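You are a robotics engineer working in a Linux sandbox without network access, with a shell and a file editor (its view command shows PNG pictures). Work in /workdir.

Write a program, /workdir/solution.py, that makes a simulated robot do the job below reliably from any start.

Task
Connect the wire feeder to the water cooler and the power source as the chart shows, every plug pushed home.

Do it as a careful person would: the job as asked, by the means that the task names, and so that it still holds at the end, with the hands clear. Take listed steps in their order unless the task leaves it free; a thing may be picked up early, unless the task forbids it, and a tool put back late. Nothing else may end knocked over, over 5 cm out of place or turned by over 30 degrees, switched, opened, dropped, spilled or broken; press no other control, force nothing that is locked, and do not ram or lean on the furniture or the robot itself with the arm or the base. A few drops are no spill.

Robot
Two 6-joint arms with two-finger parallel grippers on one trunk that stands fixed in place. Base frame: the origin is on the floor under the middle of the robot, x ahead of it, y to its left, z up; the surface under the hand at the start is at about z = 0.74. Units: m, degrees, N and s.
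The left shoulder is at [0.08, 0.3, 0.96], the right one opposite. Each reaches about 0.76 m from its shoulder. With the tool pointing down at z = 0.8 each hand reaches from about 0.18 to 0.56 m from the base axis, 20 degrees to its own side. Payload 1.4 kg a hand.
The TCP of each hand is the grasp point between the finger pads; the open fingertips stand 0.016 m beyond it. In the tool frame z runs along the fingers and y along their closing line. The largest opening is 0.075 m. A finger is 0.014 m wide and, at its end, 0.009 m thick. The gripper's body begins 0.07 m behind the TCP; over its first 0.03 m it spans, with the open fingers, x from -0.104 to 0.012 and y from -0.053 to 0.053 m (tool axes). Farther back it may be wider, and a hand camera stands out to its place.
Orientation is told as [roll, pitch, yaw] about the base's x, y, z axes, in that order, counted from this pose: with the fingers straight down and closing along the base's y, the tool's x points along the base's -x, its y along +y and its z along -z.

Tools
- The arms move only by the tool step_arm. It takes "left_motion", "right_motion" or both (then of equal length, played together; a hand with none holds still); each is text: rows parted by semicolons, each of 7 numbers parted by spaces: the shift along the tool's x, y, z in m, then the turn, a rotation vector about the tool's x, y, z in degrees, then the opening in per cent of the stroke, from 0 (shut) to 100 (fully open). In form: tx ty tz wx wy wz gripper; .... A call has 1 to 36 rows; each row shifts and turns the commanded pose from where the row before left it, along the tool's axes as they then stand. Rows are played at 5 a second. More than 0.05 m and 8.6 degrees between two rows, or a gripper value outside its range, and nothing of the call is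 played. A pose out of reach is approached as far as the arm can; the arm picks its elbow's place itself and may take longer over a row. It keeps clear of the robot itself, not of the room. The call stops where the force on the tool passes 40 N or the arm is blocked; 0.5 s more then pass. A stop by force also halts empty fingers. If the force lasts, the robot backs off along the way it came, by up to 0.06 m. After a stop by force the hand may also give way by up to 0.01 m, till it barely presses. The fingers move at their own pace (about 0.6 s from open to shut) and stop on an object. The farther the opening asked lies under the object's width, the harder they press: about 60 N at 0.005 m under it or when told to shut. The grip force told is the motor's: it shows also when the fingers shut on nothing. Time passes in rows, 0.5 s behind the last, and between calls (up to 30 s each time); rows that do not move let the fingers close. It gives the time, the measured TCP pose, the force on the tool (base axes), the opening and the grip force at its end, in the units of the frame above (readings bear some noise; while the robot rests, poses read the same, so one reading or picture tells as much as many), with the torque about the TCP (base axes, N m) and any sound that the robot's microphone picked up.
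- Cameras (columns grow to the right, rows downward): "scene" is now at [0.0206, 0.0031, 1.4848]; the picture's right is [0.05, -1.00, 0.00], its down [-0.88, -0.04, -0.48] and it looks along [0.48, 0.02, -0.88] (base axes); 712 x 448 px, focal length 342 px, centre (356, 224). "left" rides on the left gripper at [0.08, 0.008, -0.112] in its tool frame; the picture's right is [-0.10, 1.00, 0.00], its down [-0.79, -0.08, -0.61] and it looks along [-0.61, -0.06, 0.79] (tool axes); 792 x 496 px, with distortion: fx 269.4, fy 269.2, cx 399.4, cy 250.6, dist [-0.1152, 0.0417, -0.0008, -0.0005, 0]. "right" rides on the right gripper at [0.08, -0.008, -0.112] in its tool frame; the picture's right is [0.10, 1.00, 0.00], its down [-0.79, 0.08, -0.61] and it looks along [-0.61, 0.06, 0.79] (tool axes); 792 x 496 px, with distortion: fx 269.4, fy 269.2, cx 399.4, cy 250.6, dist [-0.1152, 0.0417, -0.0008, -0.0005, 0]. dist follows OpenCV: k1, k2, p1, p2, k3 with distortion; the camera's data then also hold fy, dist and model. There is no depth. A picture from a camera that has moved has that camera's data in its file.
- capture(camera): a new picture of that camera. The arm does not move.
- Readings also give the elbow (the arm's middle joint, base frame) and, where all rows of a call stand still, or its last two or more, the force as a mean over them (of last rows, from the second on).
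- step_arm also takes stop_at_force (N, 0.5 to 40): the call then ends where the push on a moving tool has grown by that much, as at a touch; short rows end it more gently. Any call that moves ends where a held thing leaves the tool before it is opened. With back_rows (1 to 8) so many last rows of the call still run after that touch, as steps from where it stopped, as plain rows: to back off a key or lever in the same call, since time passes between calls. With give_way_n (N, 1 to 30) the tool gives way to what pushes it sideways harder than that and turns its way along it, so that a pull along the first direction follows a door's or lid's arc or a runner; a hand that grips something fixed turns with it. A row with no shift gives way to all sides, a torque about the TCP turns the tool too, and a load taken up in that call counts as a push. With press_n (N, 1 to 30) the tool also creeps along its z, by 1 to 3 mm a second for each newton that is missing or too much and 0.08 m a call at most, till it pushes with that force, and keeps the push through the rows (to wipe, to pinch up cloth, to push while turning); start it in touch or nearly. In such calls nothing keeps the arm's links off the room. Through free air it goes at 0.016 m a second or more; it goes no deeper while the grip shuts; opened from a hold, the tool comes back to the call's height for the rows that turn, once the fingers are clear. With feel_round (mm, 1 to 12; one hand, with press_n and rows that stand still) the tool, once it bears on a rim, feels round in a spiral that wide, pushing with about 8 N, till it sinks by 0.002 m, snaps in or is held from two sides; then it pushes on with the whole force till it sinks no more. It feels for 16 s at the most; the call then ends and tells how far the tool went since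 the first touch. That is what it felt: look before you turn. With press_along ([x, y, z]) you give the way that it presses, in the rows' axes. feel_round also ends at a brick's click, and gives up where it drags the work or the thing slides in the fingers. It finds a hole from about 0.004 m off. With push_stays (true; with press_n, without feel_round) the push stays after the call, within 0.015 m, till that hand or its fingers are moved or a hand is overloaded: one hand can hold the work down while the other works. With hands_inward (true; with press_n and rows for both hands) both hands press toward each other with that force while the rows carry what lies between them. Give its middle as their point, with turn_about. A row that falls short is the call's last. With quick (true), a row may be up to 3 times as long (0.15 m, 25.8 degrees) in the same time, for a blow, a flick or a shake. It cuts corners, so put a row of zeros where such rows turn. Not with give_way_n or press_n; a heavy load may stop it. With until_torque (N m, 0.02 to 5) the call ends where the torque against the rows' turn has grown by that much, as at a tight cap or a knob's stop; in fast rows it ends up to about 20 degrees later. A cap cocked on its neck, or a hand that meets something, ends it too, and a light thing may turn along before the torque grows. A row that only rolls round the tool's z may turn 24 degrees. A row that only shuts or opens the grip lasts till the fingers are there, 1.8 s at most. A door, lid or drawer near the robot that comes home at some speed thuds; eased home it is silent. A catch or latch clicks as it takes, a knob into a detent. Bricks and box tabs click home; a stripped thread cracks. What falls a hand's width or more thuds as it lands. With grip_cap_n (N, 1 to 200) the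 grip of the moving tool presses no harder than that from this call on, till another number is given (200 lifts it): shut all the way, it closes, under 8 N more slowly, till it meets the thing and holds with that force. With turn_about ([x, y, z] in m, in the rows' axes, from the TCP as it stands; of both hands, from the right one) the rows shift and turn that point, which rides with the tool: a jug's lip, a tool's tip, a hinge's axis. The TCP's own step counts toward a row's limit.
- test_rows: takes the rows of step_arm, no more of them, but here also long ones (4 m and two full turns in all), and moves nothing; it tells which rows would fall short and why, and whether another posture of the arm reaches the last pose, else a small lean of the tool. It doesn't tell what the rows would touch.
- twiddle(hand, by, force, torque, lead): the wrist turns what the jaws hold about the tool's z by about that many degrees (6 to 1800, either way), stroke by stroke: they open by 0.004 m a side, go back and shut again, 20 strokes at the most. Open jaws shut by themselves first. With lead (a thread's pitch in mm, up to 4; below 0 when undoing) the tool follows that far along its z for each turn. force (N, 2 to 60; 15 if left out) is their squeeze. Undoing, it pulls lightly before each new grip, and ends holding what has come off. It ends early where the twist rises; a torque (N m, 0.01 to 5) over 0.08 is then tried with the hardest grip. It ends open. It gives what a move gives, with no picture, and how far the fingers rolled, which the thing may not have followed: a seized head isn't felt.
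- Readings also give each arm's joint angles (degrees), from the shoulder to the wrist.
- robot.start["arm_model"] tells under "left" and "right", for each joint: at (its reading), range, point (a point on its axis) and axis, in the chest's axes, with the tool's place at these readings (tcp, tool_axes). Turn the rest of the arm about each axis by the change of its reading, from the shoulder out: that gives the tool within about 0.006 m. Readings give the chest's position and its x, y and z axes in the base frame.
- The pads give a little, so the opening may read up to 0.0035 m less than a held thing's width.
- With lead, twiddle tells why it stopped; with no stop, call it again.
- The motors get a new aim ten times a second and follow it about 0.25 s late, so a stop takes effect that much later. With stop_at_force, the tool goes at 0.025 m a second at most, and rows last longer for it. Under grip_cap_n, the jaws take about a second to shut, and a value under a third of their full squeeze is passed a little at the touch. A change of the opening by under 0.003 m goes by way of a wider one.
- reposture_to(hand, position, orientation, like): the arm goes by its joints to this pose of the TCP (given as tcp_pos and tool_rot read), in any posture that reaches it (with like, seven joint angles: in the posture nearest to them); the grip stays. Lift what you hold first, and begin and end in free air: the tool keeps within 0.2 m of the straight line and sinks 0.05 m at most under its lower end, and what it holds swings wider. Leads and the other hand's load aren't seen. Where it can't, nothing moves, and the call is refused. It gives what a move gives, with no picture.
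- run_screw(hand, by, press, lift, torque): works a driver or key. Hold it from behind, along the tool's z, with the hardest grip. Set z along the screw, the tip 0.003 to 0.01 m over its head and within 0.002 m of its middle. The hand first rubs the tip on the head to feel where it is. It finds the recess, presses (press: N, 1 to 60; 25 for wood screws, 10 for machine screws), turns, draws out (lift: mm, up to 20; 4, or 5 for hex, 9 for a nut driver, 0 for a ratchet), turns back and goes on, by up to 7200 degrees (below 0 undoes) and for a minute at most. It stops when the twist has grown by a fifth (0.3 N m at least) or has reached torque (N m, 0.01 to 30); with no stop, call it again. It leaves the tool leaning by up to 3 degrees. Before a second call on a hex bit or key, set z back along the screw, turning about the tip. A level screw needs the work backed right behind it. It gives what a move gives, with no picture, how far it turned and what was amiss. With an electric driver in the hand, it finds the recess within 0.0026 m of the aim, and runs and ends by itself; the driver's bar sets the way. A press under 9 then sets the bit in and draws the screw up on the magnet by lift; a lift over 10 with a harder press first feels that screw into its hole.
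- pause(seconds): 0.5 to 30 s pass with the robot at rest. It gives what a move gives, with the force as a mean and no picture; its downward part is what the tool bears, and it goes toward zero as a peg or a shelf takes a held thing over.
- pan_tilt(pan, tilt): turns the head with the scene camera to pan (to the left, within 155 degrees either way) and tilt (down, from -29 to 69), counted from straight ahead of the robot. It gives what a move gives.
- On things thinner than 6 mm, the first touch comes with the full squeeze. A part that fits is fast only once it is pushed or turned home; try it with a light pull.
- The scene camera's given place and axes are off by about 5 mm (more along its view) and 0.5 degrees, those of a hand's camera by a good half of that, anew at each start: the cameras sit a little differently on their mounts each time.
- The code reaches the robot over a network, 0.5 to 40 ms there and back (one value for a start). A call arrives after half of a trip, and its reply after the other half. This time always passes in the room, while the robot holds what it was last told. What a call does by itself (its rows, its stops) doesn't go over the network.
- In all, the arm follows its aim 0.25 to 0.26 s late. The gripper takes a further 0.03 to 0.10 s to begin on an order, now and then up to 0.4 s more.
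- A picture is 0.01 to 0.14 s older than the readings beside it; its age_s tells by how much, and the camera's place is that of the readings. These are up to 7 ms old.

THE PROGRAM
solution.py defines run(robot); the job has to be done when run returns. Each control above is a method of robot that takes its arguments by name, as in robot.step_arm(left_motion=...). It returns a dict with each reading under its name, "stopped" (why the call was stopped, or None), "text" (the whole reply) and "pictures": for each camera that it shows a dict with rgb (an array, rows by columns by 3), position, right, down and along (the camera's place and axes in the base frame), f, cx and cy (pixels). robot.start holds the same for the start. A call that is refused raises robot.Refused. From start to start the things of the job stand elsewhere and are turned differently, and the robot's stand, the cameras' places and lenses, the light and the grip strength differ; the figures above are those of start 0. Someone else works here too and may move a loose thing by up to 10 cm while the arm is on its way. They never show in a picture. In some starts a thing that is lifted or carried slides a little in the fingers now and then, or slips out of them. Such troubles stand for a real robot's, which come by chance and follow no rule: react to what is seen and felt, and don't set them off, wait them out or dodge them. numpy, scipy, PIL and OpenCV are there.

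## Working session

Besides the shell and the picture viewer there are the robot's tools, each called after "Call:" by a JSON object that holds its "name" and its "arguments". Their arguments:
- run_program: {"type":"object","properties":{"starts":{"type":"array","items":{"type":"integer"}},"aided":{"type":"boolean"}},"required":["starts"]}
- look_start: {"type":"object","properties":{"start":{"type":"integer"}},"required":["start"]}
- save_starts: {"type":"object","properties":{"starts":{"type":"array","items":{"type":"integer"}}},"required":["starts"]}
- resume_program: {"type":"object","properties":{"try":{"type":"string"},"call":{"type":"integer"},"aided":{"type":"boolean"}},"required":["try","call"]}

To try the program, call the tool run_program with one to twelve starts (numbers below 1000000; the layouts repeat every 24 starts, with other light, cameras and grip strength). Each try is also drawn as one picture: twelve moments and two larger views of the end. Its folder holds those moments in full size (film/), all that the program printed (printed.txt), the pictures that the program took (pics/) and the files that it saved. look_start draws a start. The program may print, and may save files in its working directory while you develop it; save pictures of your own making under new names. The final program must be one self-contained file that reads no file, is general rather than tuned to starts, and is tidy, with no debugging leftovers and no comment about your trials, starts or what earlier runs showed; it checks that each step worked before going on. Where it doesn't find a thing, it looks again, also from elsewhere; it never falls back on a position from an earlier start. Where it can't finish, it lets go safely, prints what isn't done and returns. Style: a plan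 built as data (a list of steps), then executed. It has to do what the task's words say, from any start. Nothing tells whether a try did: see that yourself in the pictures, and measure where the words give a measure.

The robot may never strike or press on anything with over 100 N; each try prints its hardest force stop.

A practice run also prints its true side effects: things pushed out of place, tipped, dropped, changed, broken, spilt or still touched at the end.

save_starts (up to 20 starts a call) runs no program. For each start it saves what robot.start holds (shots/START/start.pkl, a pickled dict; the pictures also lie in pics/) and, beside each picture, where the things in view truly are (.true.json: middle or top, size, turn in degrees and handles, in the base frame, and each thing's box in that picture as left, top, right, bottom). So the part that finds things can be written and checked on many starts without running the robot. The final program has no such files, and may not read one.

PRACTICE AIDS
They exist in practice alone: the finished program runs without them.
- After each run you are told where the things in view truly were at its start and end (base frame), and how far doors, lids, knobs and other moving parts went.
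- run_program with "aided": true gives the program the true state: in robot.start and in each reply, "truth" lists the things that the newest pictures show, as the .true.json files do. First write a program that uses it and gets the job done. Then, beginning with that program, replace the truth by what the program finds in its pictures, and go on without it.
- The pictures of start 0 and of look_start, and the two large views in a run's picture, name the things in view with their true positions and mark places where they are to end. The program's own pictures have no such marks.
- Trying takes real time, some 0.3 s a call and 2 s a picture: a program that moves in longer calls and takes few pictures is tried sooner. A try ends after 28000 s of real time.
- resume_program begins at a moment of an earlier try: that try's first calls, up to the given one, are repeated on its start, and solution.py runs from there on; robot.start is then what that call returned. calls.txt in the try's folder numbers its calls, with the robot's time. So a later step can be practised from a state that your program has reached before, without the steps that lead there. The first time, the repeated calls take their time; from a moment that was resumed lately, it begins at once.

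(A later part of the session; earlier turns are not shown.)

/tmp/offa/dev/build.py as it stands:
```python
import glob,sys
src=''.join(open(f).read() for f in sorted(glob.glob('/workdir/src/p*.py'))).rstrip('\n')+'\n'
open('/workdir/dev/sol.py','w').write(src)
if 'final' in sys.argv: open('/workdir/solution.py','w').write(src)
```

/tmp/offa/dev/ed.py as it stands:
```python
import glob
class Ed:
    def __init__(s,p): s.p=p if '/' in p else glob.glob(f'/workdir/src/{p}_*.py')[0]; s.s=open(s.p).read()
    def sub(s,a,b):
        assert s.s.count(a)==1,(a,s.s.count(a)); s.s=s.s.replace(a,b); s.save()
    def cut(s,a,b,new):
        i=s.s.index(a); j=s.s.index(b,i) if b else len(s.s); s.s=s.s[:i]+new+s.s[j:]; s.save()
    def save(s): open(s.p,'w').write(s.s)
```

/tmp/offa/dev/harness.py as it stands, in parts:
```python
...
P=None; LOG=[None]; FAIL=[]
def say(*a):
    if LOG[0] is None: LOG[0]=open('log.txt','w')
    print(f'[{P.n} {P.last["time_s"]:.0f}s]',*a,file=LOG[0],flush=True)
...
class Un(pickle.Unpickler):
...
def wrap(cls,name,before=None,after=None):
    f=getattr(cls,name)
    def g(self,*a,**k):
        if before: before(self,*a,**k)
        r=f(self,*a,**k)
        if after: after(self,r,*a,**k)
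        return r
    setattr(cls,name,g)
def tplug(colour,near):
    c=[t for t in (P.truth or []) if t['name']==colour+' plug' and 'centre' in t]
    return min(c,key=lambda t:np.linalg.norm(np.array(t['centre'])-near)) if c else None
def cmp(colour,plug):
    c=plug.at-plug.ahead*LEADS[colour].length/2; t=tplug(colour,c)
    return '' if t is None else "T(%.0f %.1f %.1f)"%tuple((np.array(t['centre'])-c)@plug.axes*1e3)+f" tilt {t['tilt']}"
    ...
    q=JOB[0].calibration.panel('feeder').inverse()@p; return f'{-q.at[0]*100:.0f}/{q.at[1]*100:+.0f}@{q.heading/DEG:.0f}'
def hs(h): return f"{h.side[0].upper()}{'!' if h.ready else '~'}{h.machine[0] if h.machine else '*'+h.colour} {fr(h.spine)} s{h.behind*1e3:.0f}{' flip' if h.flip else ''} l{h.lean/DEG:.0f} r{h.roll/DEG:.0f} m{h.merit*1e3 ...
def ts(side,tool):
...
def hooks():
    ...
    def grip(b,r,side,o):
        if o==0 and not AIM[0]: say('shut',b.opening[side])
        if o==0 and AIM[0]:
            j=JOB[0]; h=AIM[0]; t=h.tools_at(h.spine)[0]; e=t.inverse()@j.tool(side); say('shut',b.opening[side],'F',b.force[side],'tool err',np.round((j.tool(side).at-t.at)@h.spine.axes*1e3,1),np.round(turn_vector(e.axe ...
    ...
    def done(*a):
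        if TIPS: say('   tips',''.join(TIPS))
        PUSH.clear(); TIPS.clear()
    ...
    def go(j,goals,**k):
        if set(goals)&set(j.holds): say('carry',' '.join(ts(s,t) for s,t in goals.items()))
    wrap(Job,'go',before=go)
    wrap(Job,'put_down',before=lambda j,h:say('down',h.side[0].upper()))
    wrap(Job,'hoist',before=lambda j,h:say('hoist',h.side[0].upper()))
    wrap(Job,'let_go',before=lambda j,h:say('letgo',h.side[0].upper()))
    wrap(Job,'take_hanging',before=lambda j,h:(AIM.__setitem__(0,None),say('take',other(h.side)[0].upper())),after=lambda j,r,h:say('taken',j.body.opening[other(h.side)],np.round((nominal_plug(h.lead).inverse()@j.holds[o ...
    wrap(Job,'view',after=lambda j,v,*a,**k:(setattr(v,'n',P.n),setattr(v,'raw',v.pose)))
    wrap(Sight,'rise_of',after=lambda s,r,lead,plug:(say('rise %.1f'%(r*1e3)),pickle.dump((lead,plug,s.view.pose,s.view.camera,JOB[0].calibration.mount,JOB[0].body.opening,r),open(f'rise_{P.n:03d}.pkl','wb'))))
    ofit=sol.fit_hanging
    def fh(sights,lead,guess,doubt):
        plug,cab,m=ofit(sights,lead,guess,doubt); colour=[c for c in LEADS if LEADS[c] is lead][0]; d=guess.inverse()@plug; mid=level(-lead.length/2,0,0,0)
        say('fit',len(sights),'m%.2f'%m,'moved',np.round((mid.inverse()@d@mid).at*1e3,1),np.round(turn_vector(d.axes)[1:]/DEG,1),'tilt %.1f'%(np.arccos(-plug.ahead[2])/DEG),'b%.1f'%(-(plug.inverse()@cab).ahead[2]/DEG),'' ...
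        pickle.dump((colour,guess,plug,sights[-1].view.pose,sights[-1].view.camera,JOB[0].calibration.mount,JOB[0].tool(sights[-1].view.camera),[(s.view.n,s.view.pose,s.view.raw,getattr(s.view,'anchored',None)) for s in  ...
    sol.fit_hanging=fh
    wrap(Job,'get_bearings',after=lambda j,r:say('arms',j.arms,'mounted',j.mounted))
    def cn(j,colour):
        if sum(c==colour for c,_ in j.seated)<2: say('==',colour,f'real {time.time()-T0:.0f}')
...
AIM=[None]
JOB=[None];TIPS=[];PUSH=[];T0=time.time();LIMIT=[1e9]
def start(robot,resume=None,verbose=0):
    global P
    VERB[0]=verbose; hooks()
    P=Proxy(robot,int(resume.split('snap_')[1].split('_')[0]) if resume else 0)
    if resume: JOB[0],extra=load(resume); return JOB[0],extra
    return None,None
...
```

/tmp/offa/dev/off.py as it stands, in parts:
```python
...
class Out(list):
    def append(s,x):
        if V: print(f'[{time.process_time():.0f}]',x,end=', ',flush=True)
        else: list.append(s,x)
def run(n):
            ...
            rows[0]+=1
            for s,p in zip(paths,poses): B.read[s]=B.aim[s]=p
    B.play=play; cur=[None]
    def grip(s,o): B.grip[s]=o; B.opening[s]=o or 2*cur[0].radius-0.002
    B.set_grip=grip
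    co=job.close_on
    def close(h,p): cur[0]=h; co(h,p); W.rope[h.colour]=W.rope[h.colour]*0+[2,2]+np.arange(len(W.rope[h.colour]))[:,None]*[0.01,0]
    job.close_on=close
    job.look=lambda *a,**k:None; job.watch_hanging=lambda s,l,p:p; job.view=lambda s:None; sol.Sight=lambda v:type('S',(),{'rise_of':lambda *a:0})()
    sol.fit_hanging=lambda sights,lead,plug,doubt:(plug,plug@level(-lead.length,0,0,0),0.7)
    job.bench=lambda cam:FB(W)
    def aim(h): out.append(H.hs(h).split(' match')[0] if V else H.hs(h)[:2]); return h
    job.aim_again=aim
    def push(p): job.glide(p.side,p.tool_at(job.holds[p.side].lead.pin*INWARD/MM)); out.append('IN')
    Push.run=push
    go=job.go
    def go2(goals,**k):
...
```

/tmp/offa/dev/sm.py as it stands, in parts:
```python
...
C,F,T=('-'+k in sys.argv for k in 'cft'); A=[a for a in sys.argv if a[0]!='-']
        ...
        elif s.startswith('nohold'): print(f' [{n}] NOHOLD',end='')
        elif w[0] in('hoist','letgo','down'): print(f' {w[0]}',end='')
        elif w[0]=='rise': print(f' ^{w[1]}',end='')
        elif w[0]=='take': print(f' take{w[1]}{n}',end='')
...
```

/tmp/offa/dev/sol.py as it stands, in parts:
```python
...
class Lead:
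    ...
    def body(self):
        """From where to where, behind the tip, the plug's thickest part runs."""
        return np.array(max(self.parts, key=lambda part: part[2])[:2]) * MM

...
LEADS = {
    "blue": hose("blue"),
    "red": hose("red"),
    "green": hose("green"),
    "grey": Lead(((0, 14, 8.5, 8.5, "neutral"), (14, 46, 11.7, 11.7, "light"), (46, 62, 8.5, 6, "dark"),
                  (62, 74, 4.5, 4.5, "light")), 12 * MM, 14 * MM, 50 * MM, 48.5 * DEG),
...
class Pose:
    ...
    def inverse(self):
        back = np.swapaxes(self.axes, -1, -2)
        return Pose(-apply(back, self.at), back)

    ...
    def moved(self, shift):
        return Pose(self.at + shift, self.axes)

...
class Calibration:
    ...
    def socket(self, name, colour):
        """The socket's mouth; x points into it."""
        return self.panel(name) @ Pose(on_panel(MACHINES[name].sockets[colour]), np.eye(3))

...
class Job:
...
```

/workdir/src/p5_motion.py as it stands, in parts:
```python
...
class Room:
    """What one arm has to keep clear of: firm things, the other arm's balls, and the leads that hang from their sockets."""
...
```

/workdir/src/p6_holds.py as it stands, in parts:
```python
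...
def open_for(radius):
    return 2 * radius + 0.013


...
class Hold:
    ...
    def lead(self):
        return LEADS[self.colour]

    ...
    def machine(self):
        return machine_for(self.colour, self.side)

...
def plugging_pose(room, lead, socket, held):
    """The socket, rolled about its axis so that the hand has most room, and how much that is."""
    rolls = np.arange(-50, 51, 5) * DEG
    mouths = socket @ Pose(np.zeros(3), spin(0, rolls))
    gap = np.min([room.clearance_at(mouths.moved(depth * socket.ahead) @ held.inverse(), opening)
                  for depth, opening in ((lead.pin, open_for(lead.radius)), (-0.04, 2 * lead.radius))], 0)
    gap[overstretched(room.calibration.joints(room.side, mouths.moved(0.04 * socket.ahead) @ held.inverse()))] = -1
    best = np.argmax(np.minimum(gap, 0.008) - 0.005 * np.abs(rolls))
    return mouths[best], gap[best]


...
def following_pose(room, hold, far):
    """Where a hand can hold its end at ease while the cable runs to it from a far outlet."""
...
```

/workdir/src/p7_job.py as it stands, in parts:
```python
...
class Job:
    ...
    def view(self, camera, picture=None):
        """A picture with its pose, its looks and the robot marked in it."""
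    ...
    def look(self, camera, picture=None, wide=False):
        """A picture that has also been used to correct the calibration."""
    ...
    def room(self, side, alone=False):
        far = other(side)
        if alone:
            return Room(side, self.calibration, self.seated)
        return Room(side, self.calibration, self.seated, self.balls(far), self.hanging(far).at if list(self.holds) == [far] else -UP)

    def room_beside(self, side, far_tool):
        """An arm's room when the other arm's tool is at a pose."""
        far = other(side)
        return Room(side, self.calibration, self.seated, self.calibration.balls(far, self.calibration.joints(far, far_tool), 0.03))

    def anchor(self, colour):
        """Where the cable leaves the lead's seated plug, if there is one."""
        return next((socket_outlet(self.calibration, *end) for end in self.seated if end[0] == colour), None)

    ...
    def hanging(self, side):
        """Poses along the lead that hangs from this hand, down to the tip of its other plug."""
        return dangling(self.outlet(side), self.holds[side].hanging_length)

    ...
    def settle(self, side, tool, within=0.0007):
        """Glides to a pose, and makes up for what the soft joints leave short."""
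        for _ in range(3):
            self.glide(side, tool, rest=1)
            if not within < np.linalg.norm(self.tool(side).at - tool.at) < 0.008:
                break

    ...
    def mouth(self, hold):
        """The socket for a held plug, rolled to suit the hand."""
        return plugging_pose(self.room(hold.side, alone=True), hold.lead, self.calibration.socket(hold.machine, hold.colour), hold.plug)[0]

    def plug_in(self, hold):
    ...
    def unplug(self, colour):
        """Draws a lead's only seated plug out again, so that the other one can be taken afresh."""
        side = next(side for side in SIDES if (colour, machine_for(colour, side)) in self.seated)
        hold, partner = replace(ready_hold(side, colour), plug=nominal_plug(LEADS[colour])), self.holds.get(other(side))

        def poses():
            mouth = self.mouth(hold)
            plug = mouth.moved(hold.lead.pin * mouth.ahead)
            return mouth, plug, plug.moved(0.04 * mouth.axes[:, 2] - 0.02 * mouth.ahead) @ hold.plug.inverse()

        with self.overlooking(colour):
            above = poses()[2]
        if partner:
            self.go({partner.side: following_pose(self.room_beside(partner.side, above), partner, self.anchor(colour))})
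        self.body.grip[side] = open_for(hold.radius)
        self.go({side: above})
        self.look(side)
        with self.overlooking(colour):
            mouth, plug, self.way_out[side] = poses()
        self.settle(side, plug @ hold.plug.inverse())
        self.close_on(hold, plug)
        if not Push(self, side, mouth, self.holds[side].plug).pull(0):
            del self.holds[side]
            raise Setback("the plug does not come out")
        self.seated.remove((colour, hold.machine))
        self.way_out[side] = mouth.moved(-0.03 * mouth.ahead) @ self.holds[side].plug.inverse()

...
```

```bash
cd /workdir && python3 - <<'E'
import sys; sys.path.insert(0,'dev')
from ed import Ed
e=Ed('p7')
e.sub('''        return plugging_pose(self.room(hold.side, alone=True), hold.lead, self.calibration.socket(hold.machine, hold.colour), hold.plug)[0]
''','''        room = Room(hold.side, self.calibration, [end for end in self.seated if end != (hold.colour, hold.machine)])
        return plugging_pose(room, hold.lead, self.calibration.socket(hold.machine, hold.colour), hold.plug)
''')
e.cut('''        def poses():
            mouth = self.mouth(hold)''','''        self.settle(side, plug @ hold.plug.inverse())''','''        def poses():
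            mouth = self.mouth(hold)
            plug = mouth.moved(hold.lead.pin * mouth.ahead)
            return mouth, plug, plug.moved(0.04 * mouth.axes[:, 2] - 0.02 * mouth.ahead) @ hold.plug.inverse()

        above = poses()[2]
        if partner:
            self.go({partner.side: following_pose(self.room_beside(partner.side, above), partner, self.anchor(colour))})
        self.body.grip[side] = open_for(hold.radius)
        self.go({side: above})
        self.look(side)
        mouth, plug, self.way_out[side] = poses()
''')
e=Ed('p6')
e.sub('''    """The socket, rolled about its axis so that the hand has most room, and how much that is."""''','''    """The socket, rolled about its axis so that the hand has most room."""''')
e.sub('''    best = np.argmax(np.minimum(gap, 0.008) - 0.005 * np.abs(rolls))
    return mouths[best], gap[best]
''','''    return mouths[np.argmax(np.minimum(gap, 0.008) - 0.005 * np.abs(rolls))]
''')
e=Ed('dev/harness.py')
e.sub('''def hs(h): return f"{h.side[0].upper()}{'!' if h.ready else '~'}{h.machine[0] if h.machine else '*'+h.colour} ''','''def hs(h): return f"{h.side[0].upper()} ''')
e.cut("    wrap(Sight,'rise_of'","    ofit=sol.fit_hanging",'''    orise=sol.rise_of
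    def ro(view,lead,plug):
        r=orise(view,lead,plug); colour=[c for c in LEADS if LEADS[c] is lead][0]; say('rise %.1f'%(r*1e3),cmp(colour,plug)); pickle.dump((colour,plug,view.pose,view.camera,JOB[0].calibration.mount,JOB[0].body.opening,r,tplug(colour,plug.at)),open(f'rise_{P.n:03d}.pkl','wb')); return r
    sol.rise_of=ro
    wrap(Job,'unplug',before=lambda j,c:(AIM.__setitem__(0,None),say('unplug')))
    def pb(p,rim): PUSH[:]=[p.side,p.mouth,p.plug]; TIPS.append(' pull:')
    wrap(Push,'pull',before=pb)
    wrap(Job,'find_hanging',after=lambda j,r,h:say('hangs',np.round((r.at-j.hanging(h.side).at[-1])*100)))
''')
e=Ed('dev/off.py')
e.sub("sol.Sight=lambda v:type('S',(),{'rise_of':lambda *a:0})()","sol.Sight=lambda v:None; sol.rise_of=lambda *a:0")
e=Ed('dev/sm.py')
e.sub("""elif w[0] in('hoist','letgo','down'): print(f' {w[0]}',end='')""","""elif w[0] in('hoist','letgo','down','unplug'): print(f' {w[0]}',end='')
        elif w[0]=='hangs': print(re.sub(r'[. ]+',',',s[6:]).replace('[,','[').replace(',]',']'),end='')""")
e.sub("""print(f' ^{w[1]}',end='')""","""print(f' ^{w[1]}'+(s[s.find('T('):] if F and 'T(' in s else ''),end='')""")
E
python3 dev/build.py && cd dev && (time timeout 550 python3 off.py 0 1 2 3 4 5 6 7 8 9 10 11 > /tmp/o1.txt 2>&1 & timeout 550 python3 off.py 12 13 14 15 16 17 18 19 20 21 22 23 > /tmp/o2.txt 2>&1; wait); cat /tmp/o1.txt /tmp/o2.txt | sed 's/hois take let_ take IN IN/OK/g' | cut -c1-420
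```

```text
0 10 66s rows 944 | black L  OK | green R  OK | grey L  OK | red L  down | blue L  OK | red L  OK
1 10 62s rows 933 | black L  OK | green R  OK | grey L  OK | red L  down | blue L  OK | red L  OK
2 10 65s rows 998 | black L  OK | green R  OK | grey L  OK | red L  down | blue L  OK | red L  OK
3 10 66s rows 945 | black L  OK | green L  OK | grey L  OK | red R  down | blue L  OK | red R  OK
4 10 65s rows 961 | black L  OK | green R  OK | grey L  OK | red L  down | blue L  OK | red L  OK
5 10 64s rows 961 | black L  OK | green L  OK | grey R  OK | red L  down | blue L  OK | red L  OK
12 6 96s rows 1099 | black R  OK | green L  OK | grey L  OK | red L  down | blue L  hois take let_ take !!tback: a place is out of reach !!tback: a place is out of reach !!tback: a place is out of reach !!tback: a place is out of reach !!tback: a place is out of reach let_ down | red L  hois take let_ take !!tback: a place is out of reach !!tback: a place is out of reach !!tback: a place is out of reach !!tback: a pl
13 10 60s rows 930 | black L  OK | green L  OK | grey L  OK | red L  down | blue L  OK | red L  OK
14 10 69s rows 948 | black R  OK | green R  OK | grey L  OK | red L  down | blue L  OK | red L  OK
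15 10 71s rows 1068 | black L  OK | green L  OK | grey L  OK | red L  down | blue L  OK | red L  OK
16 10 65s rows 992 | black L  OK | green L  OK | grey L  OK | red L  down | blue L  OK | red L  OK
17 10 64s rows 952 | black L  OK | green L  OK | grey L  OK | red L  down | blue L  OK | red L  OK
real	9m10.055s
user	7m26.028s
sys	0m12.650s
```

```bash
cd /workdir && cat > solution.py <<'E'
import sys,os; sys.path.insert(0,'/workdir/dev')
import harness, sol
def run(robot):
    p=robot.start['pictures']['scene']['position']; k=int(abs(p[0])*1e4+abs(p[1])*1e4)%3
    first=('black','grey','green')[k]
    sol.make_plan=lambda:[("get_bearings",),("connect",first),("connect","grey" if first!='grey' else 'red')]
    sol.MOVES=9
    old=sol.Job.plug_in; done=[]
    def pi(j,h):
        old(j,h)
        if not done:
            done.append(1)
            for x in j.holds.values(): x.ready=False
    sol.Job.plug_in=pi
    harness.run(robot,1,1000)
E
```

```text
(no output)
```

Call:
{"name": "run_program", "arguments": {"starts": [1,2,3,7,10,22], "aided": true}}

```text
start 1: the program ran to its end; ended at 497 s after 266 calls; force stops 1, the hardest at 45 N; side effects: hook grey lead b is still touched; hook grey lead is still touched; picture: runs/031_start1/film.png
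truly, at the start (base frame, m): blue hose middle [0.431, 0.104, 0.746]; blue plug middle [0.42, 0.352, 0.749], turned -179.0 degrees; blue plug middle [0.441, -0.144, 0.749], turned 178.0 degrees; red hose middle [0.346, 0.027, 0.746]; red plug middle [0.358, 0.274, 0.749], turned 175.0 degrees; red plug middle [0.334, -0.221, 0.749], turned 176.0 degrees; green hose middle [0.359, -0.133, 0.746]; green plug middle [0.366, 0.115, 0.749], turned 8.0 degrees; green plug middle [0.351, -0.382, 0.749], turned 178.0 degrees; grey lead middle [0.301, -0.054, 0.746]; grey plug middle [0.305, 0.197, 0.752], turned 180.0 degrees; grey plug middle [0.301, -0.305, 0.752], turned 0.0 degrees; black lead middle [0.235, 0.0, 0.748]; black plug middle [0.241, 0.26, 0.753], turned -2.0 degrees; black plug middle [0.229, -0.261, 0.753], turned 179.0 degrees; water cooler middle [0.61, 0.25, 0.861], turned -90.0 degrees
truly, at the end (base frame, m): blue hose middle [0.431, 0.104, 0.746]; blue plug middle [0.425, 0.352, 0.749], turned 1.0 degrees; blue plug middle [0.441, -0.144, 0.749], turned -178.0 degrees; red hose middle [0.345, 0.027, 0.746]; red plug middle [0.357, 0.274, 0.749], turned -3.0 degrees; red plug middle [0.328, -0.221, 0.749], turned 174.0 degrees; green hose middle [0.328, -0.23, 0.746]; green plug middle [0.381, 0.011, 0.749], turned -7.0 degrees; green plug middle [0.228, -0.455, 0.749], turned 149.0 degrees; grey lead middle [0.093, -0.038, 1.158]; grey plug middle [0.071, -0.041, 0.91], turned 178.0 degrees; grey plug middle [0.164, -0.034, 1.395], turned 4.0 degrees; black lead middle [0.299, -0.247, 0.773]; black plug middle [0.487, -0.124, 0.794], turned 92.0 degrees; black plug middle [0.257, -0.483, 0.754], turned 5.0 degrees; water cooler middle [0.61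, 0.25, 0.861], turned -90.0 degrees
TIMEOUT
seated 1 missing ['blue/f', 'blue/c', 'red/f', 'red/c', 'green/f', 'green/p', 'grey/f', 'grey/p', 'black/p'] setbacks 4 real 1047 cpu 140

start 2: the program ran to its end; ended at 496 s after 288 calls; force stops 1, the hardest at 40 N; side effects: hook red lead a is still touched; hook red lead b is still touched; picture: runs/031_start2/film.png
truly, at the start (base frame, m): blue hose middle [0.465, 0.042, 0.746]; blue plug middle [0.466, 0.29, 0.749], turned 2.0 degrees; blue plug middle [0.449, -0.205, 0.749], turned 176.0 degrees; red hose middle [0.342, 0.0, 0.746]; red plug middle [0.368, 0.247, 0.749], turned 169.0 degrees; red plug middle [0.316, -0.247, 0.749], turned 172.0 degrees; green hose middle [0.359, -0.273, 0.746]; green plug middle [0.361, -0.025, 0.749], turned 174.0 degrees; green plug middle [0.357, -0.522, 0.749], turned 178.0 degrees; grey lead middle [0.296, -0.244, 0.746]; grey plug middle [0.3, 0.007, 0.752], turned 180.0 degrees; grey plug middle [0.295, -0.495, 0.752], turned 0.0 degrees; black lead middle [0.258, -0.119, 0.748]; black plug middle [0.278, 0.142, 0.753], turned -5.0 degrees; black plug middle [0.238, -0.379, 0.753], turned 176.0 degrees; water cooler middle [0.602, 0.133, 0.861], turned -89.0 degrees
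truly, at the end (base frame, m): blue hose middle [0.465, 0.042, 0.746]; blue plug middle [0.466, 0.29, 0.749], turned 2.0 degrees; red hose middle [0.316, -0.087, 1.185]; red plug middle [0.319, 0.01, 1.408], turned -60.0 degrees; red plug middle [0.319, -0.124, 0.958], turned 120.0 degrees; green hose middle [0.358, -0.274, 0.746]; green plug middle [0.359, -0.025, 0.749], turned 1.0 degrees; green plug middle [0.348, -0.522, 0.749], turned 169.0 degrees; grey lead middle [0.32, -0.293, 0.794]; grey plug middle [0.459, -0.169, 0.854], turned -94.0 degrees; grey plug middle [0.382, -0.489, 0.753], turned -149.0 degrees; black lead middle [0.258, -0.119, 0.748]; black plug middle [0.278, 0.142, 0.753], turned 175.0 degrees; black plug middle [0.238, -0.379, 0.753], turned 175.0 degrees; wire feeder middle [0.615, -0.117, 0.861], turned -91.0 degrees; water cooler middle [0.602, 0.133, 0.861], turned -89.0 degrees
TIMEOUT
seated 1 missing ['blue/f', 'blue/c', 'red/f', 'red/c', 'green/f', 'green/p', 'grey/p', 'black/f', 'black/p'] setbacks 2 real 1002 cpu 107

start 3: the program ran to its end; ended at 483 s after 270 calls; force stops 0; side effects: hook black lead b on the floor; hook grey lead b is still touched; hook black lead a is still touched; picture: runs/031_start3/film.png
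truly, at the start (base frame, m): blue hose middle [0.388, 0.061, 0.748]; blue plug middle [0.316, 0.299, 0.75], turned -160.0 degrees; blue plug middle [0.45, -0.179, 0.749], turned 11.0 degrees; red hose middle [0.325, -0.009, 0.748]; red plug middle [0.422, 0.218, 0.749], turned 154.0 degrees; red plug middle [0.258, -0.248, 0.749], turned -13.0 degrees; green hose middle [0.342, 0.223, 0.752]; green plug middle [0.294, 0.467, 0.749], turned -167.0 degrees; green plug middle [0.398, -0.019, 0.749], turned 15.0 degrees; grey lead middle [0.323, -0.006, 0.746]; grey plug middle [0.297, 0.244, 0.752], turned -173.0 degrees; grey plug middle [0.343, -0.256, 0.752], turned 4.0 degrees; black lead middle [0.235, -0.14, 0.748]; black plug middle [0.232, 0.121, 0.753], turned -179.0 degrees; black plug middle [0.238, -0.401, 0.753], turned 1.0 degrees; water cooler middle [0.61, 0.25, 0.861], turned -90.0 degrees
truly, at the end (base frame, m): blue hose middle [0.364, 0.072, 0.75]; blue plug middle [0.287, 0.308, 0.749], turned -166.0 degrees; blue plug middle [0.461, -0.156, 0.749], turned 22.0 degrees; red hose middle [0.286, -0.02, 0.747]; red plug middle [0.338, 0.222, 0.751], turned 167.0 degrees; red plug middle [0.266, -0.266, 0.749], turned -1.0 degrees; green hose middle [0.329, 0.229, 0.755]; green plug middle [0.308, 0.477, 0.749], turned 5.0 degrees; green plug middle [0.345, -0.018, 0.749], turned -178.0 degrees; grey lead middle [0.307, -0.201, 0.809]; grey plug middle [0.451, -0.068, 0.854], turned -96.0 degrees; grey plug middle [0.308, -0.429, 0.808], turned 10.0 degrees; power source middle [0.657, -0.322, 0.871], turned -109.0 degrees; water cooler middle [0.61, 0.25, 0.861], turned -90.0 degrees
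TIMEOUT
seated 1 missing ['blue/f', 'blue/c', 'red/f', 'red/c', 'green/f', 'green/p', 'grey/p', 'black/f', 'black/p'] setbacks 1 real 1033 cpu 108

start 7: the program ran to its end; ended at 494 s after 292 calls; force stops 0; side effects: none; picture: runs/031_start7/film.png
truly, at the start (base frame, m): blue hose middle [0.455, 0.242, 0.746]; blue plug middle [0.426, 0.488, 0.749], turned 180.0 degrees; blue plug middle [0.484, -0.005, 0.749], turned -175.0 degrees; red hose middle [0.392, 0.086, 0.746]; red plug middle [0.379, 0.333, 0.749], turned 177.0 degrees; red plug middle [0.404, -0.162, 0.749], turned -179.0 degrees; green hose middle [0.454, -0.12, 0.746]; green plug middle [0.425, 0.127, 0.749], turned -179.0 degrees; green plug middle [0.483, -0.367, 0.749], turned -175.0 degrees; grey lead middle [0.339, -0.104, 0.746]; grey plug middle [0.345, 0.147, 0.752], turned 179.0 degrees; grey plug middle [0.337, -0.355, 0.752], turned -1.0 degrees; black lead middle [0.288, -0.027, 0.748]; black plug middle [0.287, 0.235, 0.753], turned 0.0 degrees; black plug middle [0.288, -0.288, 0.753], turned -180.0 degrees; water cooler middle [0.679, 0.292, 0.861], turned -93.0 degrees
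truly, at the end (base frame, m): blue hose middle [0.455, 0.242, 0.746]; blue plug middle [0.426, 0.488, 0.749], turned 6.0 degrees; blue plug middle [0.484, -0.005, 0.749], turned -174.0 degrees; red hose middle [0.392, 0.086, 0.746]; red plug middle [0.379, 0.334, 0.749], turned 4.0 degrees; red plug middle [0.404, -0.162, 0.749], turned -177.0 degrees; green hose middle [0.398, -0.069, 0.781]; green plug middle [0.527, 0.038, 0.794], turned 89.0 degrees; green plug middle [0.511, -0.184, 0.794], turned 93.0 degrees; grey lead middle [0.39, -0.132, 0.843]; grey plug middle [0.518, -0.017, 0.854], turned 90.0 degrees; grey plug middle [0.509, -0.247, 0.855], turned -87.0 degrees; black lead middle [0.288, -0.027, 0.748]; black plug middle [0.287, 0.235, 0.753], turned -176.0 degrees; black plug middle [0.288, -0.288, 0.753], turned -179.0 degrees
seated 4 missing ['blue/f', 'blue/c', 'red/f', 'red/c', 'black/f', 'black/p'] setbacks 0 real 1039 cpu 112

start 10: the program ran to its end; ended at 526 s after 298 calls; force stops 0; side effects: hook black lead a on the floor; hook black lead b on the floor; hook grey lead b is still touched; picture: runs/031_start10/film.png
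truly, at the start (base frame, m): blue hose middle [0.453, -0.247, 0.748]; blue plug middle [0.506, -0.005, 0.749], turned 168.0 degrees; blue plug middle [0.407, -0.491, 0.749], turned -11.0 degrees; red hose middle [0.351, -0.001, 0.749]; red plug middle [0.389, 0.243, 0.749], turned -3.0 degrees; red plug middle [0.272, -0.234, 0.753], turned 162.0 degrees; green hose middle [0.453, -0.166, 0.746]; green plug middle [0.425, 0.08, 0.749], turned 5.0 degrees; green plug middle [0.49, -0.412, 0.749], turned -173.0 degrees; grey lead middle [0.368, -0.087, 0.746]; grey plug middle [0.341, 0.162, 0.752], turned -178.0 degrees; grey plug middle [0.394, -0.336, 0.752], turned 0.0 degrees; black lead middle [0.291, -0.192, 0.748]; black plug middle [0.293, 0.069, 0.753], turned -179.0 degrees; black plug middle [0.29, -0.453, 0.753], turned -180.0 degrees; water cooler middle [0.66, 0.2, 0.861], turned -90.0 degrees
truly, at the end (base frame, m): blue hose middle [0.46, -0.239, 0.748]; blue plug middle [0.507, 0.004, 0.749], turned 167.0 degrees; blue plug middle [0.43, -0.485, 0.749], turned -7.0 degrees; red hose middle [0.287, -0.006, 0.746]; red plug middle [0.297, 0.242, 0.749], turned -3.0 degrees; red plug middle [0.282, -0.254, 0.749], turned -180.0 degrees; green hose middle [0.453, -0.166, 0.746]; green plug middle [0.425, 0.08, 0.749], turned 4.0 degrees; green plug middle [0.49, -0.412, 0.749], turned -171.0 degrees; grey lead middle [0.334, -0.241, 0.816]; grey plug middle [0.502, -0.123, 0.854], turned -97.0 degrees; grey plug middle [0.327, -0.46, 0.811], turned 17.0 degrees; power source middle [0.698, -0.355, 0.871], turned -93.0 degrees
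TIMEOUT
seated 1 missing ['blue/f', 'blue/c', 'red/f', 'red/c', 'green/f', 'green/p', 'grey/p', 'black/f', 'black/p'] setbacks 1 real 1044 cpu 105

start 22: the program ran to its end; ended at 321 s after 179 calls; force stops 0; side effects: hook grey lead a on the floor; hook grey lead b on the floor; hook red lead is still touched; picture: runs/031_start22/film.png
truly, at the start (base frame, m): blue hose middle [0.388, 0.17, 0.747]; blue plug middle [0.354, 0.416, 0.749], turned -170.0 degrees; blue plug middle [0.407, -0.077, 0.749], turned 0.0 degrees; red hose middle [0.309, 0.022, 0.747]; red plug middle [0.3, 0.27, 0.749], turned -175.0 degrees; red plug middle [0.309, -0.226, 0.749], turned -11.0 degrees; green hose middle [0.322, -0.115, 0.748]; green plug middle [0.365, 0.124, 0.75], turned -48.0 degrees; green plug middle [0.345, -0.36, 0.749], turned -169.0 degrees; grey lead middle [0.232, -0.089, 0.748]; grey plug middle [0.345, 0.134, 0.752], turned -32.0 degrees; grey plug middle [0.164, -0.328, 0.752], turned 174.0 degrees; black lead middle [0.301, 0.11, 0.757]; black plug middle [0.142, 0.317, 0.753], turned 36.0 degrees; black plug middle [0.448, -0.105, 0.755], turned -145.0 degrees; water cooler middle [0.554, 0.294, 0.861], turned -91.0 degrees
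truly, at the end (base frame, m): blue hose middle [0.374, 0.173, 0.746]; blue plug middle [0.351, 0.42, 0.749], turned -172.0 degrees; blue plug middle [0.4, -0.074, 0.749], turned -172.0 degrees; red hose middle [0.252, 0.09, 0.798]; red plug middle [0.387, -0.109, 0.749], turned 35.0 degrees; red plug middle [0.117, 0.282, 0.875], turned -140.0 degrees; green hose middle [0.327, -0.059, 0.782]; green plug middle [0.458, 0.046, 0.794], turned -102.0 degrees; green plug middle [0.44, -0.179, 0.795], turned 86.0 degrees; black lead middle [0.122, 0.135, 0.666]; black plug middle [0.324, 0.089, 0.755], turned -106.0 degrees; water cooler middle [0.554, 0.294, 0.861], turned -91.0 degrees; power source middle [0.592, -0.252, 0.871], turned -94.0 degrees
seated 2 missing ['blue/f', 'blue/c', 'red/f', 'red/c', 'grey/f', 'grey/p', 'black/f', 'black/p'] setbacks 2 real 857 cpu 84
```

```bash
cd /workdir && python3 dev/sm.py '031*' -f -t
```

```text
##### 031_start1
black 26s: [10] L 26/+29@87 s34 m12 0.84 hoist takeR18.....[-1,-1,2] (m0.79 1.2 b-1.6 TTT T(6 1.8 -3.4) tilt 2) letgo takeL43.. !!45 the plug does not hang where it should; hoist takeL47..........[8,0,1] (m0.82 1.4 b1.7 TTT T(2 -0.5 3.0) tilt 1) ^1.2T(5 1.2 0.2) tilt 91 pushLf83 T(5 1.3 -1.1) tilt 89 ok x1 rim -0.5 [0.6 0.8 1.2:(6.5 3.2 1.9 5N)(10.7 3.6 1.3 9N)(14.3 3.7 1.6 8N)(15.1 4.1 0.9 12N)(17.9 4.8 1.8 10N)(23.5 5.1 2.9 13N) =18.0] unplug POP x0 pull:(17.3 -2.0 -0.1 -5N)(15.0 -3.2 -1.4 -9N)(12.6 -3.1 -2.1 -14N)(8.1 -3.5 -3.0 -16N)(-38.2 -0.0 -34.0 -2N) letgo takeR120..[2,2,-0] (m0.83 3.5 b-2.2 TTT T(-2 0.0 -0.3) tilt 2) ^5.6T(1 1.2 2.2) tilt 102 pushLf140 T(3 1.4 -5.9) tilt 100 ok x1 rim 1.1 [-0.4 1.0 1.3:(5.8 3.2 0.5 6N)(8.4 3.4 -0.3 9N)(8.7 3.6 0.1 3N)(10.7 4.7 0.2 14N)(13.7 5.4 0.8 19N)(16.0 6.2 1.8 20N)(19.7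 6.3 3.0 23N)(21.9 6.1 4.6 16N)(22.9 6.7 4.6 25N)(24.3 6.3 5.3 25N)(29.1 7.0 7.9 26N) =18.7] ^10.0T(-2 0.3 1.4) tilt 92 !!169 the plug has slid in the fingers; down
grey 322s: [177] L 20/+21@87 s28 m13 0.52 hoist takeR185....[-1,3,-2] (m0.80 0.6 b1.2 TTT T(-3 0.8 -0.3) tilt 2) letgo takeL208............[19,13,3] (m0.74 11.2 b5.3 TFT T(39 315.9 -45.4) tilt 3) !!237  row 4 (left hand):  45 N ; hoist takeL240.........[32,19,2] SHORT SHORT SHORT (m0.87 21.8 b3.5 TTT T(-80 -41.2 405.3) tilt 3) SHORT !!262 the fingers did not close on it alone; SHORT
##### 031_start10
black 26s: [10] L 23/+14@89 s34 flip m12 0.78 hoist takeR18....[-1,-1,2] (m0.82 1.6 b2.7 TTT T(5 0.2 -4.4) tilt 4) letgo takeL41....[-0,-0,1] (m0.79 2.3 b1.0 TTT T(-2 1.0 2.3) tilt 3) ^3.8T(-1 -0.5 4.5) tilt 90 pushLf65 roll-20 T(-2 -0.7 1.4) tilt 88 ok x1 rim 4.1 [0.7 0.8 0.4:(11.5 2.9 2.2 1N)(13.1 3.1 1.6 7N)(15.7 2.9 1.3 7N)(18.7 2.7 0.9 11N)(19.7 3.2 0.2 10N)(20.0 3.1 0.4 11N)(22.0 3.4 1.4 9N)(25.3 4.2 2.1 16N)(25.9 4.1 1.1 24N)(32.0 4.1 2.3 19N) =20.1] unplug POP x0 pull:(16.5 -2.1 -0.8 -4N)(14.1 -3.1 -1.1 -10N)(11.5 -3.1 -2.8 -13N)(9.6 -3.0 -2.5 -21N)(7.1 -3.6 -4.2 -18N)(-48.7 -15.0 -40.0 2N) letgo takeR111..[3,0,1] (m0.82 0.5 b0.4 TTT T(4 -0.0 -2.0) tilt 1) ^6.2T(-0 -1.3 3.2) tilt 101 pushLf131 roll-20 T(-0 -1.2 -2.7) tilt 98 ok x1 rim 2.7 [-0.2 0.9 0.2:(7.4 2.2 -0.5 4N)(10.1 2.7 -1.2 9N)(11.0 3.0 -1.9 12N)(13.6 3.1 -0.4 12N)(17.0 4.4 0.6 17N)(18.6 4.1 0.8 13N)(19.1 4.2 -0.2 19N)(21.6 4.9 1.9 16N)(25.2 5.6 2.7 28N)(26.9 5.4 3.0 26N)(28.1 5.5 3.4 26N)(32.0 5.5 5.3 28N) =20.0] ^12.8T(3 -2.2 3.6) tilt 99 !!163 the plug has slid in the fingers; unplug POP x0 pull:(16.6 -2.2 -0.1 -5N)(14.2 -3.4 -0.4 -15N)(10.3 -2.9 -2.6 -14N)(5.1 -3.6 -3.4 -14N)(-43.5 -8.5 -35.2 -5N) letgo down THUD, THUD
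grey 339s: [191] R 13/-27@-89 s28 m13 0.62 hoist takeL199.....[-1,-1,-0] (m0.77 2.2 b-1.2 TTT T(-4 0.5 1.3) tilt 2) letgo takeR224......[1,-0,1] (m0.84 4.3 b-1.9 TTT T(-2 -0.3 -1.0) tilt 3) ^-0.6T(-1 -0.2 2.0) tilt 93 pushLf252 T(-1 -0.2 3.3) tilt 94 ok x8 rim 3.6 [-0.0 -0.3 -0.3:(5.6 -0.3 -1.0 5N) =-0.0] [0.2 1.3 2.8:(5.2 0.8 2.5 8N) =-0.5] [-0.5 2.7 -1.2:(5.4 2.9 -1.5 7N) =-0.2] [0.4 0.3 -2.3:(6.0 0.8 -3.3 9N) =0.3] [-0.1 3.2 1.1:(5.5 3.4 0.7 6N) =-0.2] [0.0 -0.8 1.9:(5.5 0.5 0.1 9N) =-0.2] [-0.0 1.5 5.8:(5.0 1.7 4.8 8N) =-0.7] [0.7 1.6 -4.2:(8.6 2.3 -3.2 -1N)(10.4 1.9 -4.3 7N)(11.0 2.0 -4.4 10N)(13.8 2.5 -2.7 7N)(16.1 2.6 -2.2 12N)(21.0 3.2 -1.5 22N) =9.6]
##### 031_start2
grey 26s: [10] R 18/-39@-89 s28 m13 0.69 hoist takeL18........[-1,-5,1] (m0.56 2.0 b0.5 TTT T(6 -0.8 -0.3) tilt 2) !!45 the fingers did not close on it alone; hoist takeL49..........[0,0,1] (m0.80 1.1 b1.6 TTT T(-1 0.0 1.1) tilt 3) letgo takeR83.....[1,-2,3] (m0.83 1.8 b-1.5 TTT T(2 -0.9 -2.8) tilt 3) ^1.8T(1 -0.4 0.9) tilt 91 pushLf109 roll-5 T(0 0.4 -0.2) tilt 90 ok x1 rim 0.9 [0.3 1.0 -0.7:(5.7 3.4 -0.9 7N)(7.9 3.7 -0.9 7N)(9.7 3.9 -0.5 3N)(9.5 4.0 -1.3 9N)(11.6 5.4 -1.2 14N)(16.7 6.6 -0.1 15N)(18.5 7.0 -0.8 20N) =11.6] unplug POP x0 pull:(11.2 -3.0 -0.4 -1N)(8.7 -5.5 -0.9 -10N)(4.8 -6.0 -2.1 -11N)(-36.2 -8.0 -27.3 1N) letgo takeR149..[2,-3,2] (m0.87 1.1 b-0.1 TTT T(0 -1.7 -0.1) tilt 3) ^3.6T(-4 -0.3 0.7) tilt 100 pushLf169 roll-5 T(-4 -0.6 -2.8) tilt 98 ok x1 rim 5.1 [1.0 1.1 1.6:(8.6 2.3 1.3 6N)(13.7 4.9 1.1 11N)(15.6 5.8 0.7 13N)(16.1 5.8 0.9 11N)(18.5 7.1 1.4 18N)(22.2 8.1 2.8 11N)(24.4 8.3 2.0 23N) =11.5] ^-0.2T(0 -2.1 -0.4) tilt 92 pushRp198 roll-5 T(0 -1.5 -0.0) tilt 92 !!255  row 1 (right hand):  40 N ; x11 rim -2.3 [0.7 1.2 0.6:(0.8 1.8 0.9 7N)(2.4 2.1 -0.7 12N) =0.7] [1.1 -0.8 -0.3:(0.4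 -0.8 0.3 8N) =0.6] [0.8 0.1 2.7:(0.6 1.2 1.9 7N)(1.9 1.5 1.3 13N) =0.2] [1.1 1.7 -0.5:(1.1 2.3 -0.7 2N)(2.8 2.2 -2.0 7N) =1.1] [1.3 1.1 -0.3:(0.8 1.1 -0.2 9N)(2.5 2.1 -1.2 9N) =0.8] [1.0 3.0 2.8:(0.3 3.0 2.1 5N) =0.4] [1.5 1.3 -1.2:(1.1 0.7 -2.2 7N)(2.6 2.0 -1.8 7N) =1.0] [1.2 -0.3 -2.4:(1.2 0.7 -1.5 2N)(2.6 1.4 -1.2 10N) =1.0] [1.8 3.8 0.9:(0.7 4.4 1.2 8N)(1.9 4.4 1.4 10N) =0.3] [1.5 2.1 -1.1:(1.4 1.8 -1.3 5N)(3.1 2.7 -1.7 11N)(5.0 2.8 -2.1 11N) =1.3] [0.6 1.3 -3.1:(3.4 1.7 0.4 6N)(4.7 1.7 -2.0 10N)(5.5 1.9 -3.5 6N)(7.7 1.7 -4.5 10N)(22.1 1.3 9.7 11N)(25.9 1.2 8.4 14N) down
red 447s: [264] L 12/+36@85 s28 m13 0.82 hoist takeR272..[-0,-1,2] (m0.90 0.2 b1.0 TTT T(1 -0.8 -1.6) tilt 2)
##### 031_start22
green 26s: [10] R 9/-41@-76 s28 m13 0.53 hoist THUD, THUD takeL18..[-1,-0,0] (m0.81 1.7 b2.2 TTT T(5 -0.4 -0.6) tilt 2) letgo takeR36....[-0,-1,2] (m0.89 2.2 b0.3 TTT T(3 1.7 0.2) tilt 2) ^1.4T(7 0.7 0.7) tilt 91 pushLf60 T(8 0.9 -0.7) tilt 91 ok x1 rim -7.0 [0.9 1.9 0.9:(-1.4 2.0 1.4 6N)(2.1 1.9 1.6 6N)(3.5 2.2 1.0 8N)(4.3 2.5 1.3 10N)(6.0 2.9 1.9 12N)(10.9 3.3 3.3 14N) =11.9] unplug POP x0 pull:(12.1 -1.9 -0.4 -4N)(9.9 -3.4 -1.2 -11N)(6.6 -3.5 -2.8 -13N)(-0.1 -2.8 -4.4 -5N)(-50.8 12.8 -45.4 -0N) letgo takeR96..[-1,-1,2] (m0.84 2.3 b2.8 TTT T(3 1.4 0.1) tilt 2) ^-0.6T(1 0.8 -0.5) tilt 91 pushLf116 T(0 0.4 0.3) tilt 92 ok x1 rim -0.7 [0.8 1.2 1.5:(3.4 2.4 1.3 1N)(5.5 2.7 0.3 7N)(7.4 2.6 0.3 4N)(9.9 2.3 0.1 6N)(11.0 2.7 -0.2 10N)(11.5 2.8 -0.3 11N)(13.1 3.8 0.6 16N)(18.0 4.2 2.3 13N) =12.7] ^-2.0T(6 -0.1 -2.0) tilt 88 pushRp143 T(5 -0.4 -0.7) tilt 89 ok x1 rim -3.1 [0.6 0.3 1.0:(1.0 -0.5 1.3 4N)(4.0 -2.1 1.0 7N)(6.7 -2.3 1.0 5N)(8.8 -2.3 0.6 12N)(9.3 -2.5 0.4 12N)(11.5 -3.2 1.1 12N)(15.3 -3.2 2.8 11N) =12.5]
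grey 272s: [171] NOHOLD !!171 the grey lead is not in view and in reach; [178] NOHOLD !!"
##### 031_start3
black 25s: [10] L 23/+15@88 s34 flip m12 0.83 hoist takeR18....[-2,-3,3] (m0.74 3.2 b-0.6 TTT T(2 0.1 -1.1) tilt 5) SHORT SHORT SHORT letgo takeL41.....[1,2,3] (m0.90 1.9 b-1.6 TTT T(-1 -0.3 0.8) tilt 2) ^3.4T(-1 -0.3 3.0) tilt 92 pushLf66 T(-1 -0.9 0.8) tilt 89 ok x1 rim 3.8 [0.9 1.7 0.5:(11.2 3.2 1.4 3N)(14.6 3.7 1.1 6N)(18.9 3.7 1.8 2N)(19.6 4.1 0.7 8N)(21.7 5.2 1.4 12N)(24.6 6.5 1.8 17N)(27.1 7.4 2.9 17N)(32.2 7.5 2.4 15N) =19.2] unplug POP x0 pull:(16.5 -2.3 -0.2 -6N)(13.8 -4.3 -0.5 -11N)(9.5 -4.2 -2.0 -12N)(-30.4 -2.4 -27.1 -1N) letgo takeR108..[0,-1,1] (m0.77 2.3 b-1.0 TTT T(0 -0.3 0.0) tilt 2) ^2.6T(1 -0.9 0.8) tilt 95 pushLf127 T(2 -0.8 -1.2) tilt 94 ok x1 rim 1.7 [0.5 1.0 0.3:(8.7 2.5 0.3 -1N)(10.8 3.7 -0.9 7N)(12.8 3.6 -0.9 6N)(14.7 3.6 -0.5 6N)(16.3 3.4 -0.4 5N)(16.7 3.8 -0.9 8N)(18.6 4.8 -0.1 11N)(21.7 6.1 0.5 17N)(22.1 6.0 0.2 17N)(24.4 7.2 1.1 18N)(29.8 8.1 2.6 27N) =18.8] ^13.4T(-0 -1.4 1.8) tilt 91 !!157 the plug has slid in the fingers; unplug POP x0 pull:(16.6 -2.6 -0.5 -3N)(14.1 -4.5 -1.3 -7N)(11.6 -4.6 -2.0 -12N)(10.0 -5.3 -2.0 -17N)(-36.9 -5.8 -33.9 -2N) letgo down THUD, THUD
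grey 333s: [184] R 14/-24@-90 s28 m13 0.74 hoist takeL192....[-1,-0,0] (m0.82 1.0 b1.1 TTT T(-1 -0.4 -0.3) tilt 2) letgo takeR214.......[0,0,0] (m0.73 5.1 b0.6 TTT T(1 -0.3 0.2) tilt 3) ^0.8T(-0 -0.1 0.0) tilt 93 pushLf244 T(-1 0.1 0.2) tilt 92 ok x2 rim 1.6 [0.7 1.6 1.4:(4.1 2.6 2.0 4N) =0.4] [1.6 1.5 -1.0:(8.5 2.4 -0.3 5N)(10.1 2.8 -0.6 10N)(10.5 3.0 -0.8 9N)(12.8 3.7 0.1 11N)(17.7 4.5 0.9 14N) =10.1]
##### 031_start7
green 26s: [10] L 12/+8@98 s28 l-20 m12 0.71 hoist takeR18...[1,0,1] (m0.86 2.1 b0.6 TTT T(0 0.7 1.8) tilt 3) letgo takeL39.....[-1,0,0] (m0.77 1.4 b1.5 TTT T(3 -0.7 0.3) tilt 1) ^1.6T(5 0.8 2.0) tilt 89 pushLf65 T(5 0.9 0.5) tilt 88 ok x1 rim -5.5 [0.3 0.8 0.4:(-0.5 1.4 1.6 3N)(1.1 1.5 1.5 6N)(2.8 1.7 1.1 6N)(4.8 1.2 1.2 7N)(5.7 1.7 0.8 10N)(8.1 2.2 1.6 10N)(11.8 2.5 3.0 11N)(13.9 2.9 2.3 20N) =13.4] unplug POP x0 pull:(12.0 -2.4 0.1 -8N)(9.3 -3.7 -0.9 -12N)(-0.9 -2.2 -3.8 -3N)(-48.7 6.6 -39.2 -3N) letgo takeR103........[0,0,0] (m0.81 0.5 b-2.2 TTT T(5 1.3 -1.4) tilt 1) ^-0.6T(1 -0.3 -0.7) tilt 91 pushLf135 T(1 -0.7 -0.1) tilt 93 ok x2 rim -0.8 [0.9 1.6 1.0:(1.7 2.2 1.6 5N) =0.4] [1.5 0.7 -1.0:(4.7 1.8 -0.2 4N)(6.5 2.3 -0.3 8N)(8.2 2.3 -0.5 9N)(9.9 2.4 -0.7 7N)(10.6 2.4 -0.9 9N)(12.8 3.2 0.2 12N)(16.4 3.3 1.8 13N)(18.6 3.2 1.6 15N) =13.5] ^-1.8T(6 -1.1 -1.0) tilt 90 pushRp166 T(6 -0.7 -0.1) tilt 91 ok x1 rim -5.4 [0.5 0.1 0.8:(-2.1 -1.0 1.4 1N)(1.2 -0.5 3.0 5N)(2.7 -1.0 2.9 7N)(4.8 -1.1 3.2 6N)(6.2 -1.1 3.3 8N)(7.0 -1.1 2.5 11N)(9.5 -1.6 3.4 12N)(13.2 -0.9 5.7 14N) =10.7]
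grey 316s: [188] L 20/+10@89 s28 m13 0.60 hoist takeR196...[-0,2,-1] (m0.74 0.9 b-1.2 TTT T(1 2.0 0.3) tilt 2) letgo takeL215.........[-6,1,1] (m0.76 2.0 b0.7 TTT T(-1 0.4 0.5) tilt 3) ^-6.6T(2 0.5 -6.9) tilt 88 pushLf245 T(1 0.5 -0.8) tilt 93 ok x1 rim -0.9 [1.3 1.4 0.7:(4.1 1.3 1.2 5N)(6.4 1.4 0.7 5N)(7.8 1.8 0.1 12N)(8.0 1.8 0.2 9N)(9.8 2.4 1.3 11N)(13.8 3.2 2.1 12N) =8.7] ^-4.0T(2 -0.3 -3.8) tilt 89 pushRp271 roll-5 T(3 -1.0 0.4) tilt 92 ok x1 rim -1.9 [1.3 -0.6 0.3:(3.3 0.0 1.2 3N)(5.4 0.3 0.8 7N)(7.2 -0.4 0.3 13N)(8.1 -0.9 -2.0 13N)(9.3 -0.9 -1.1 16N)(13.1 -0.7 0.8 13N) =9.0]
```

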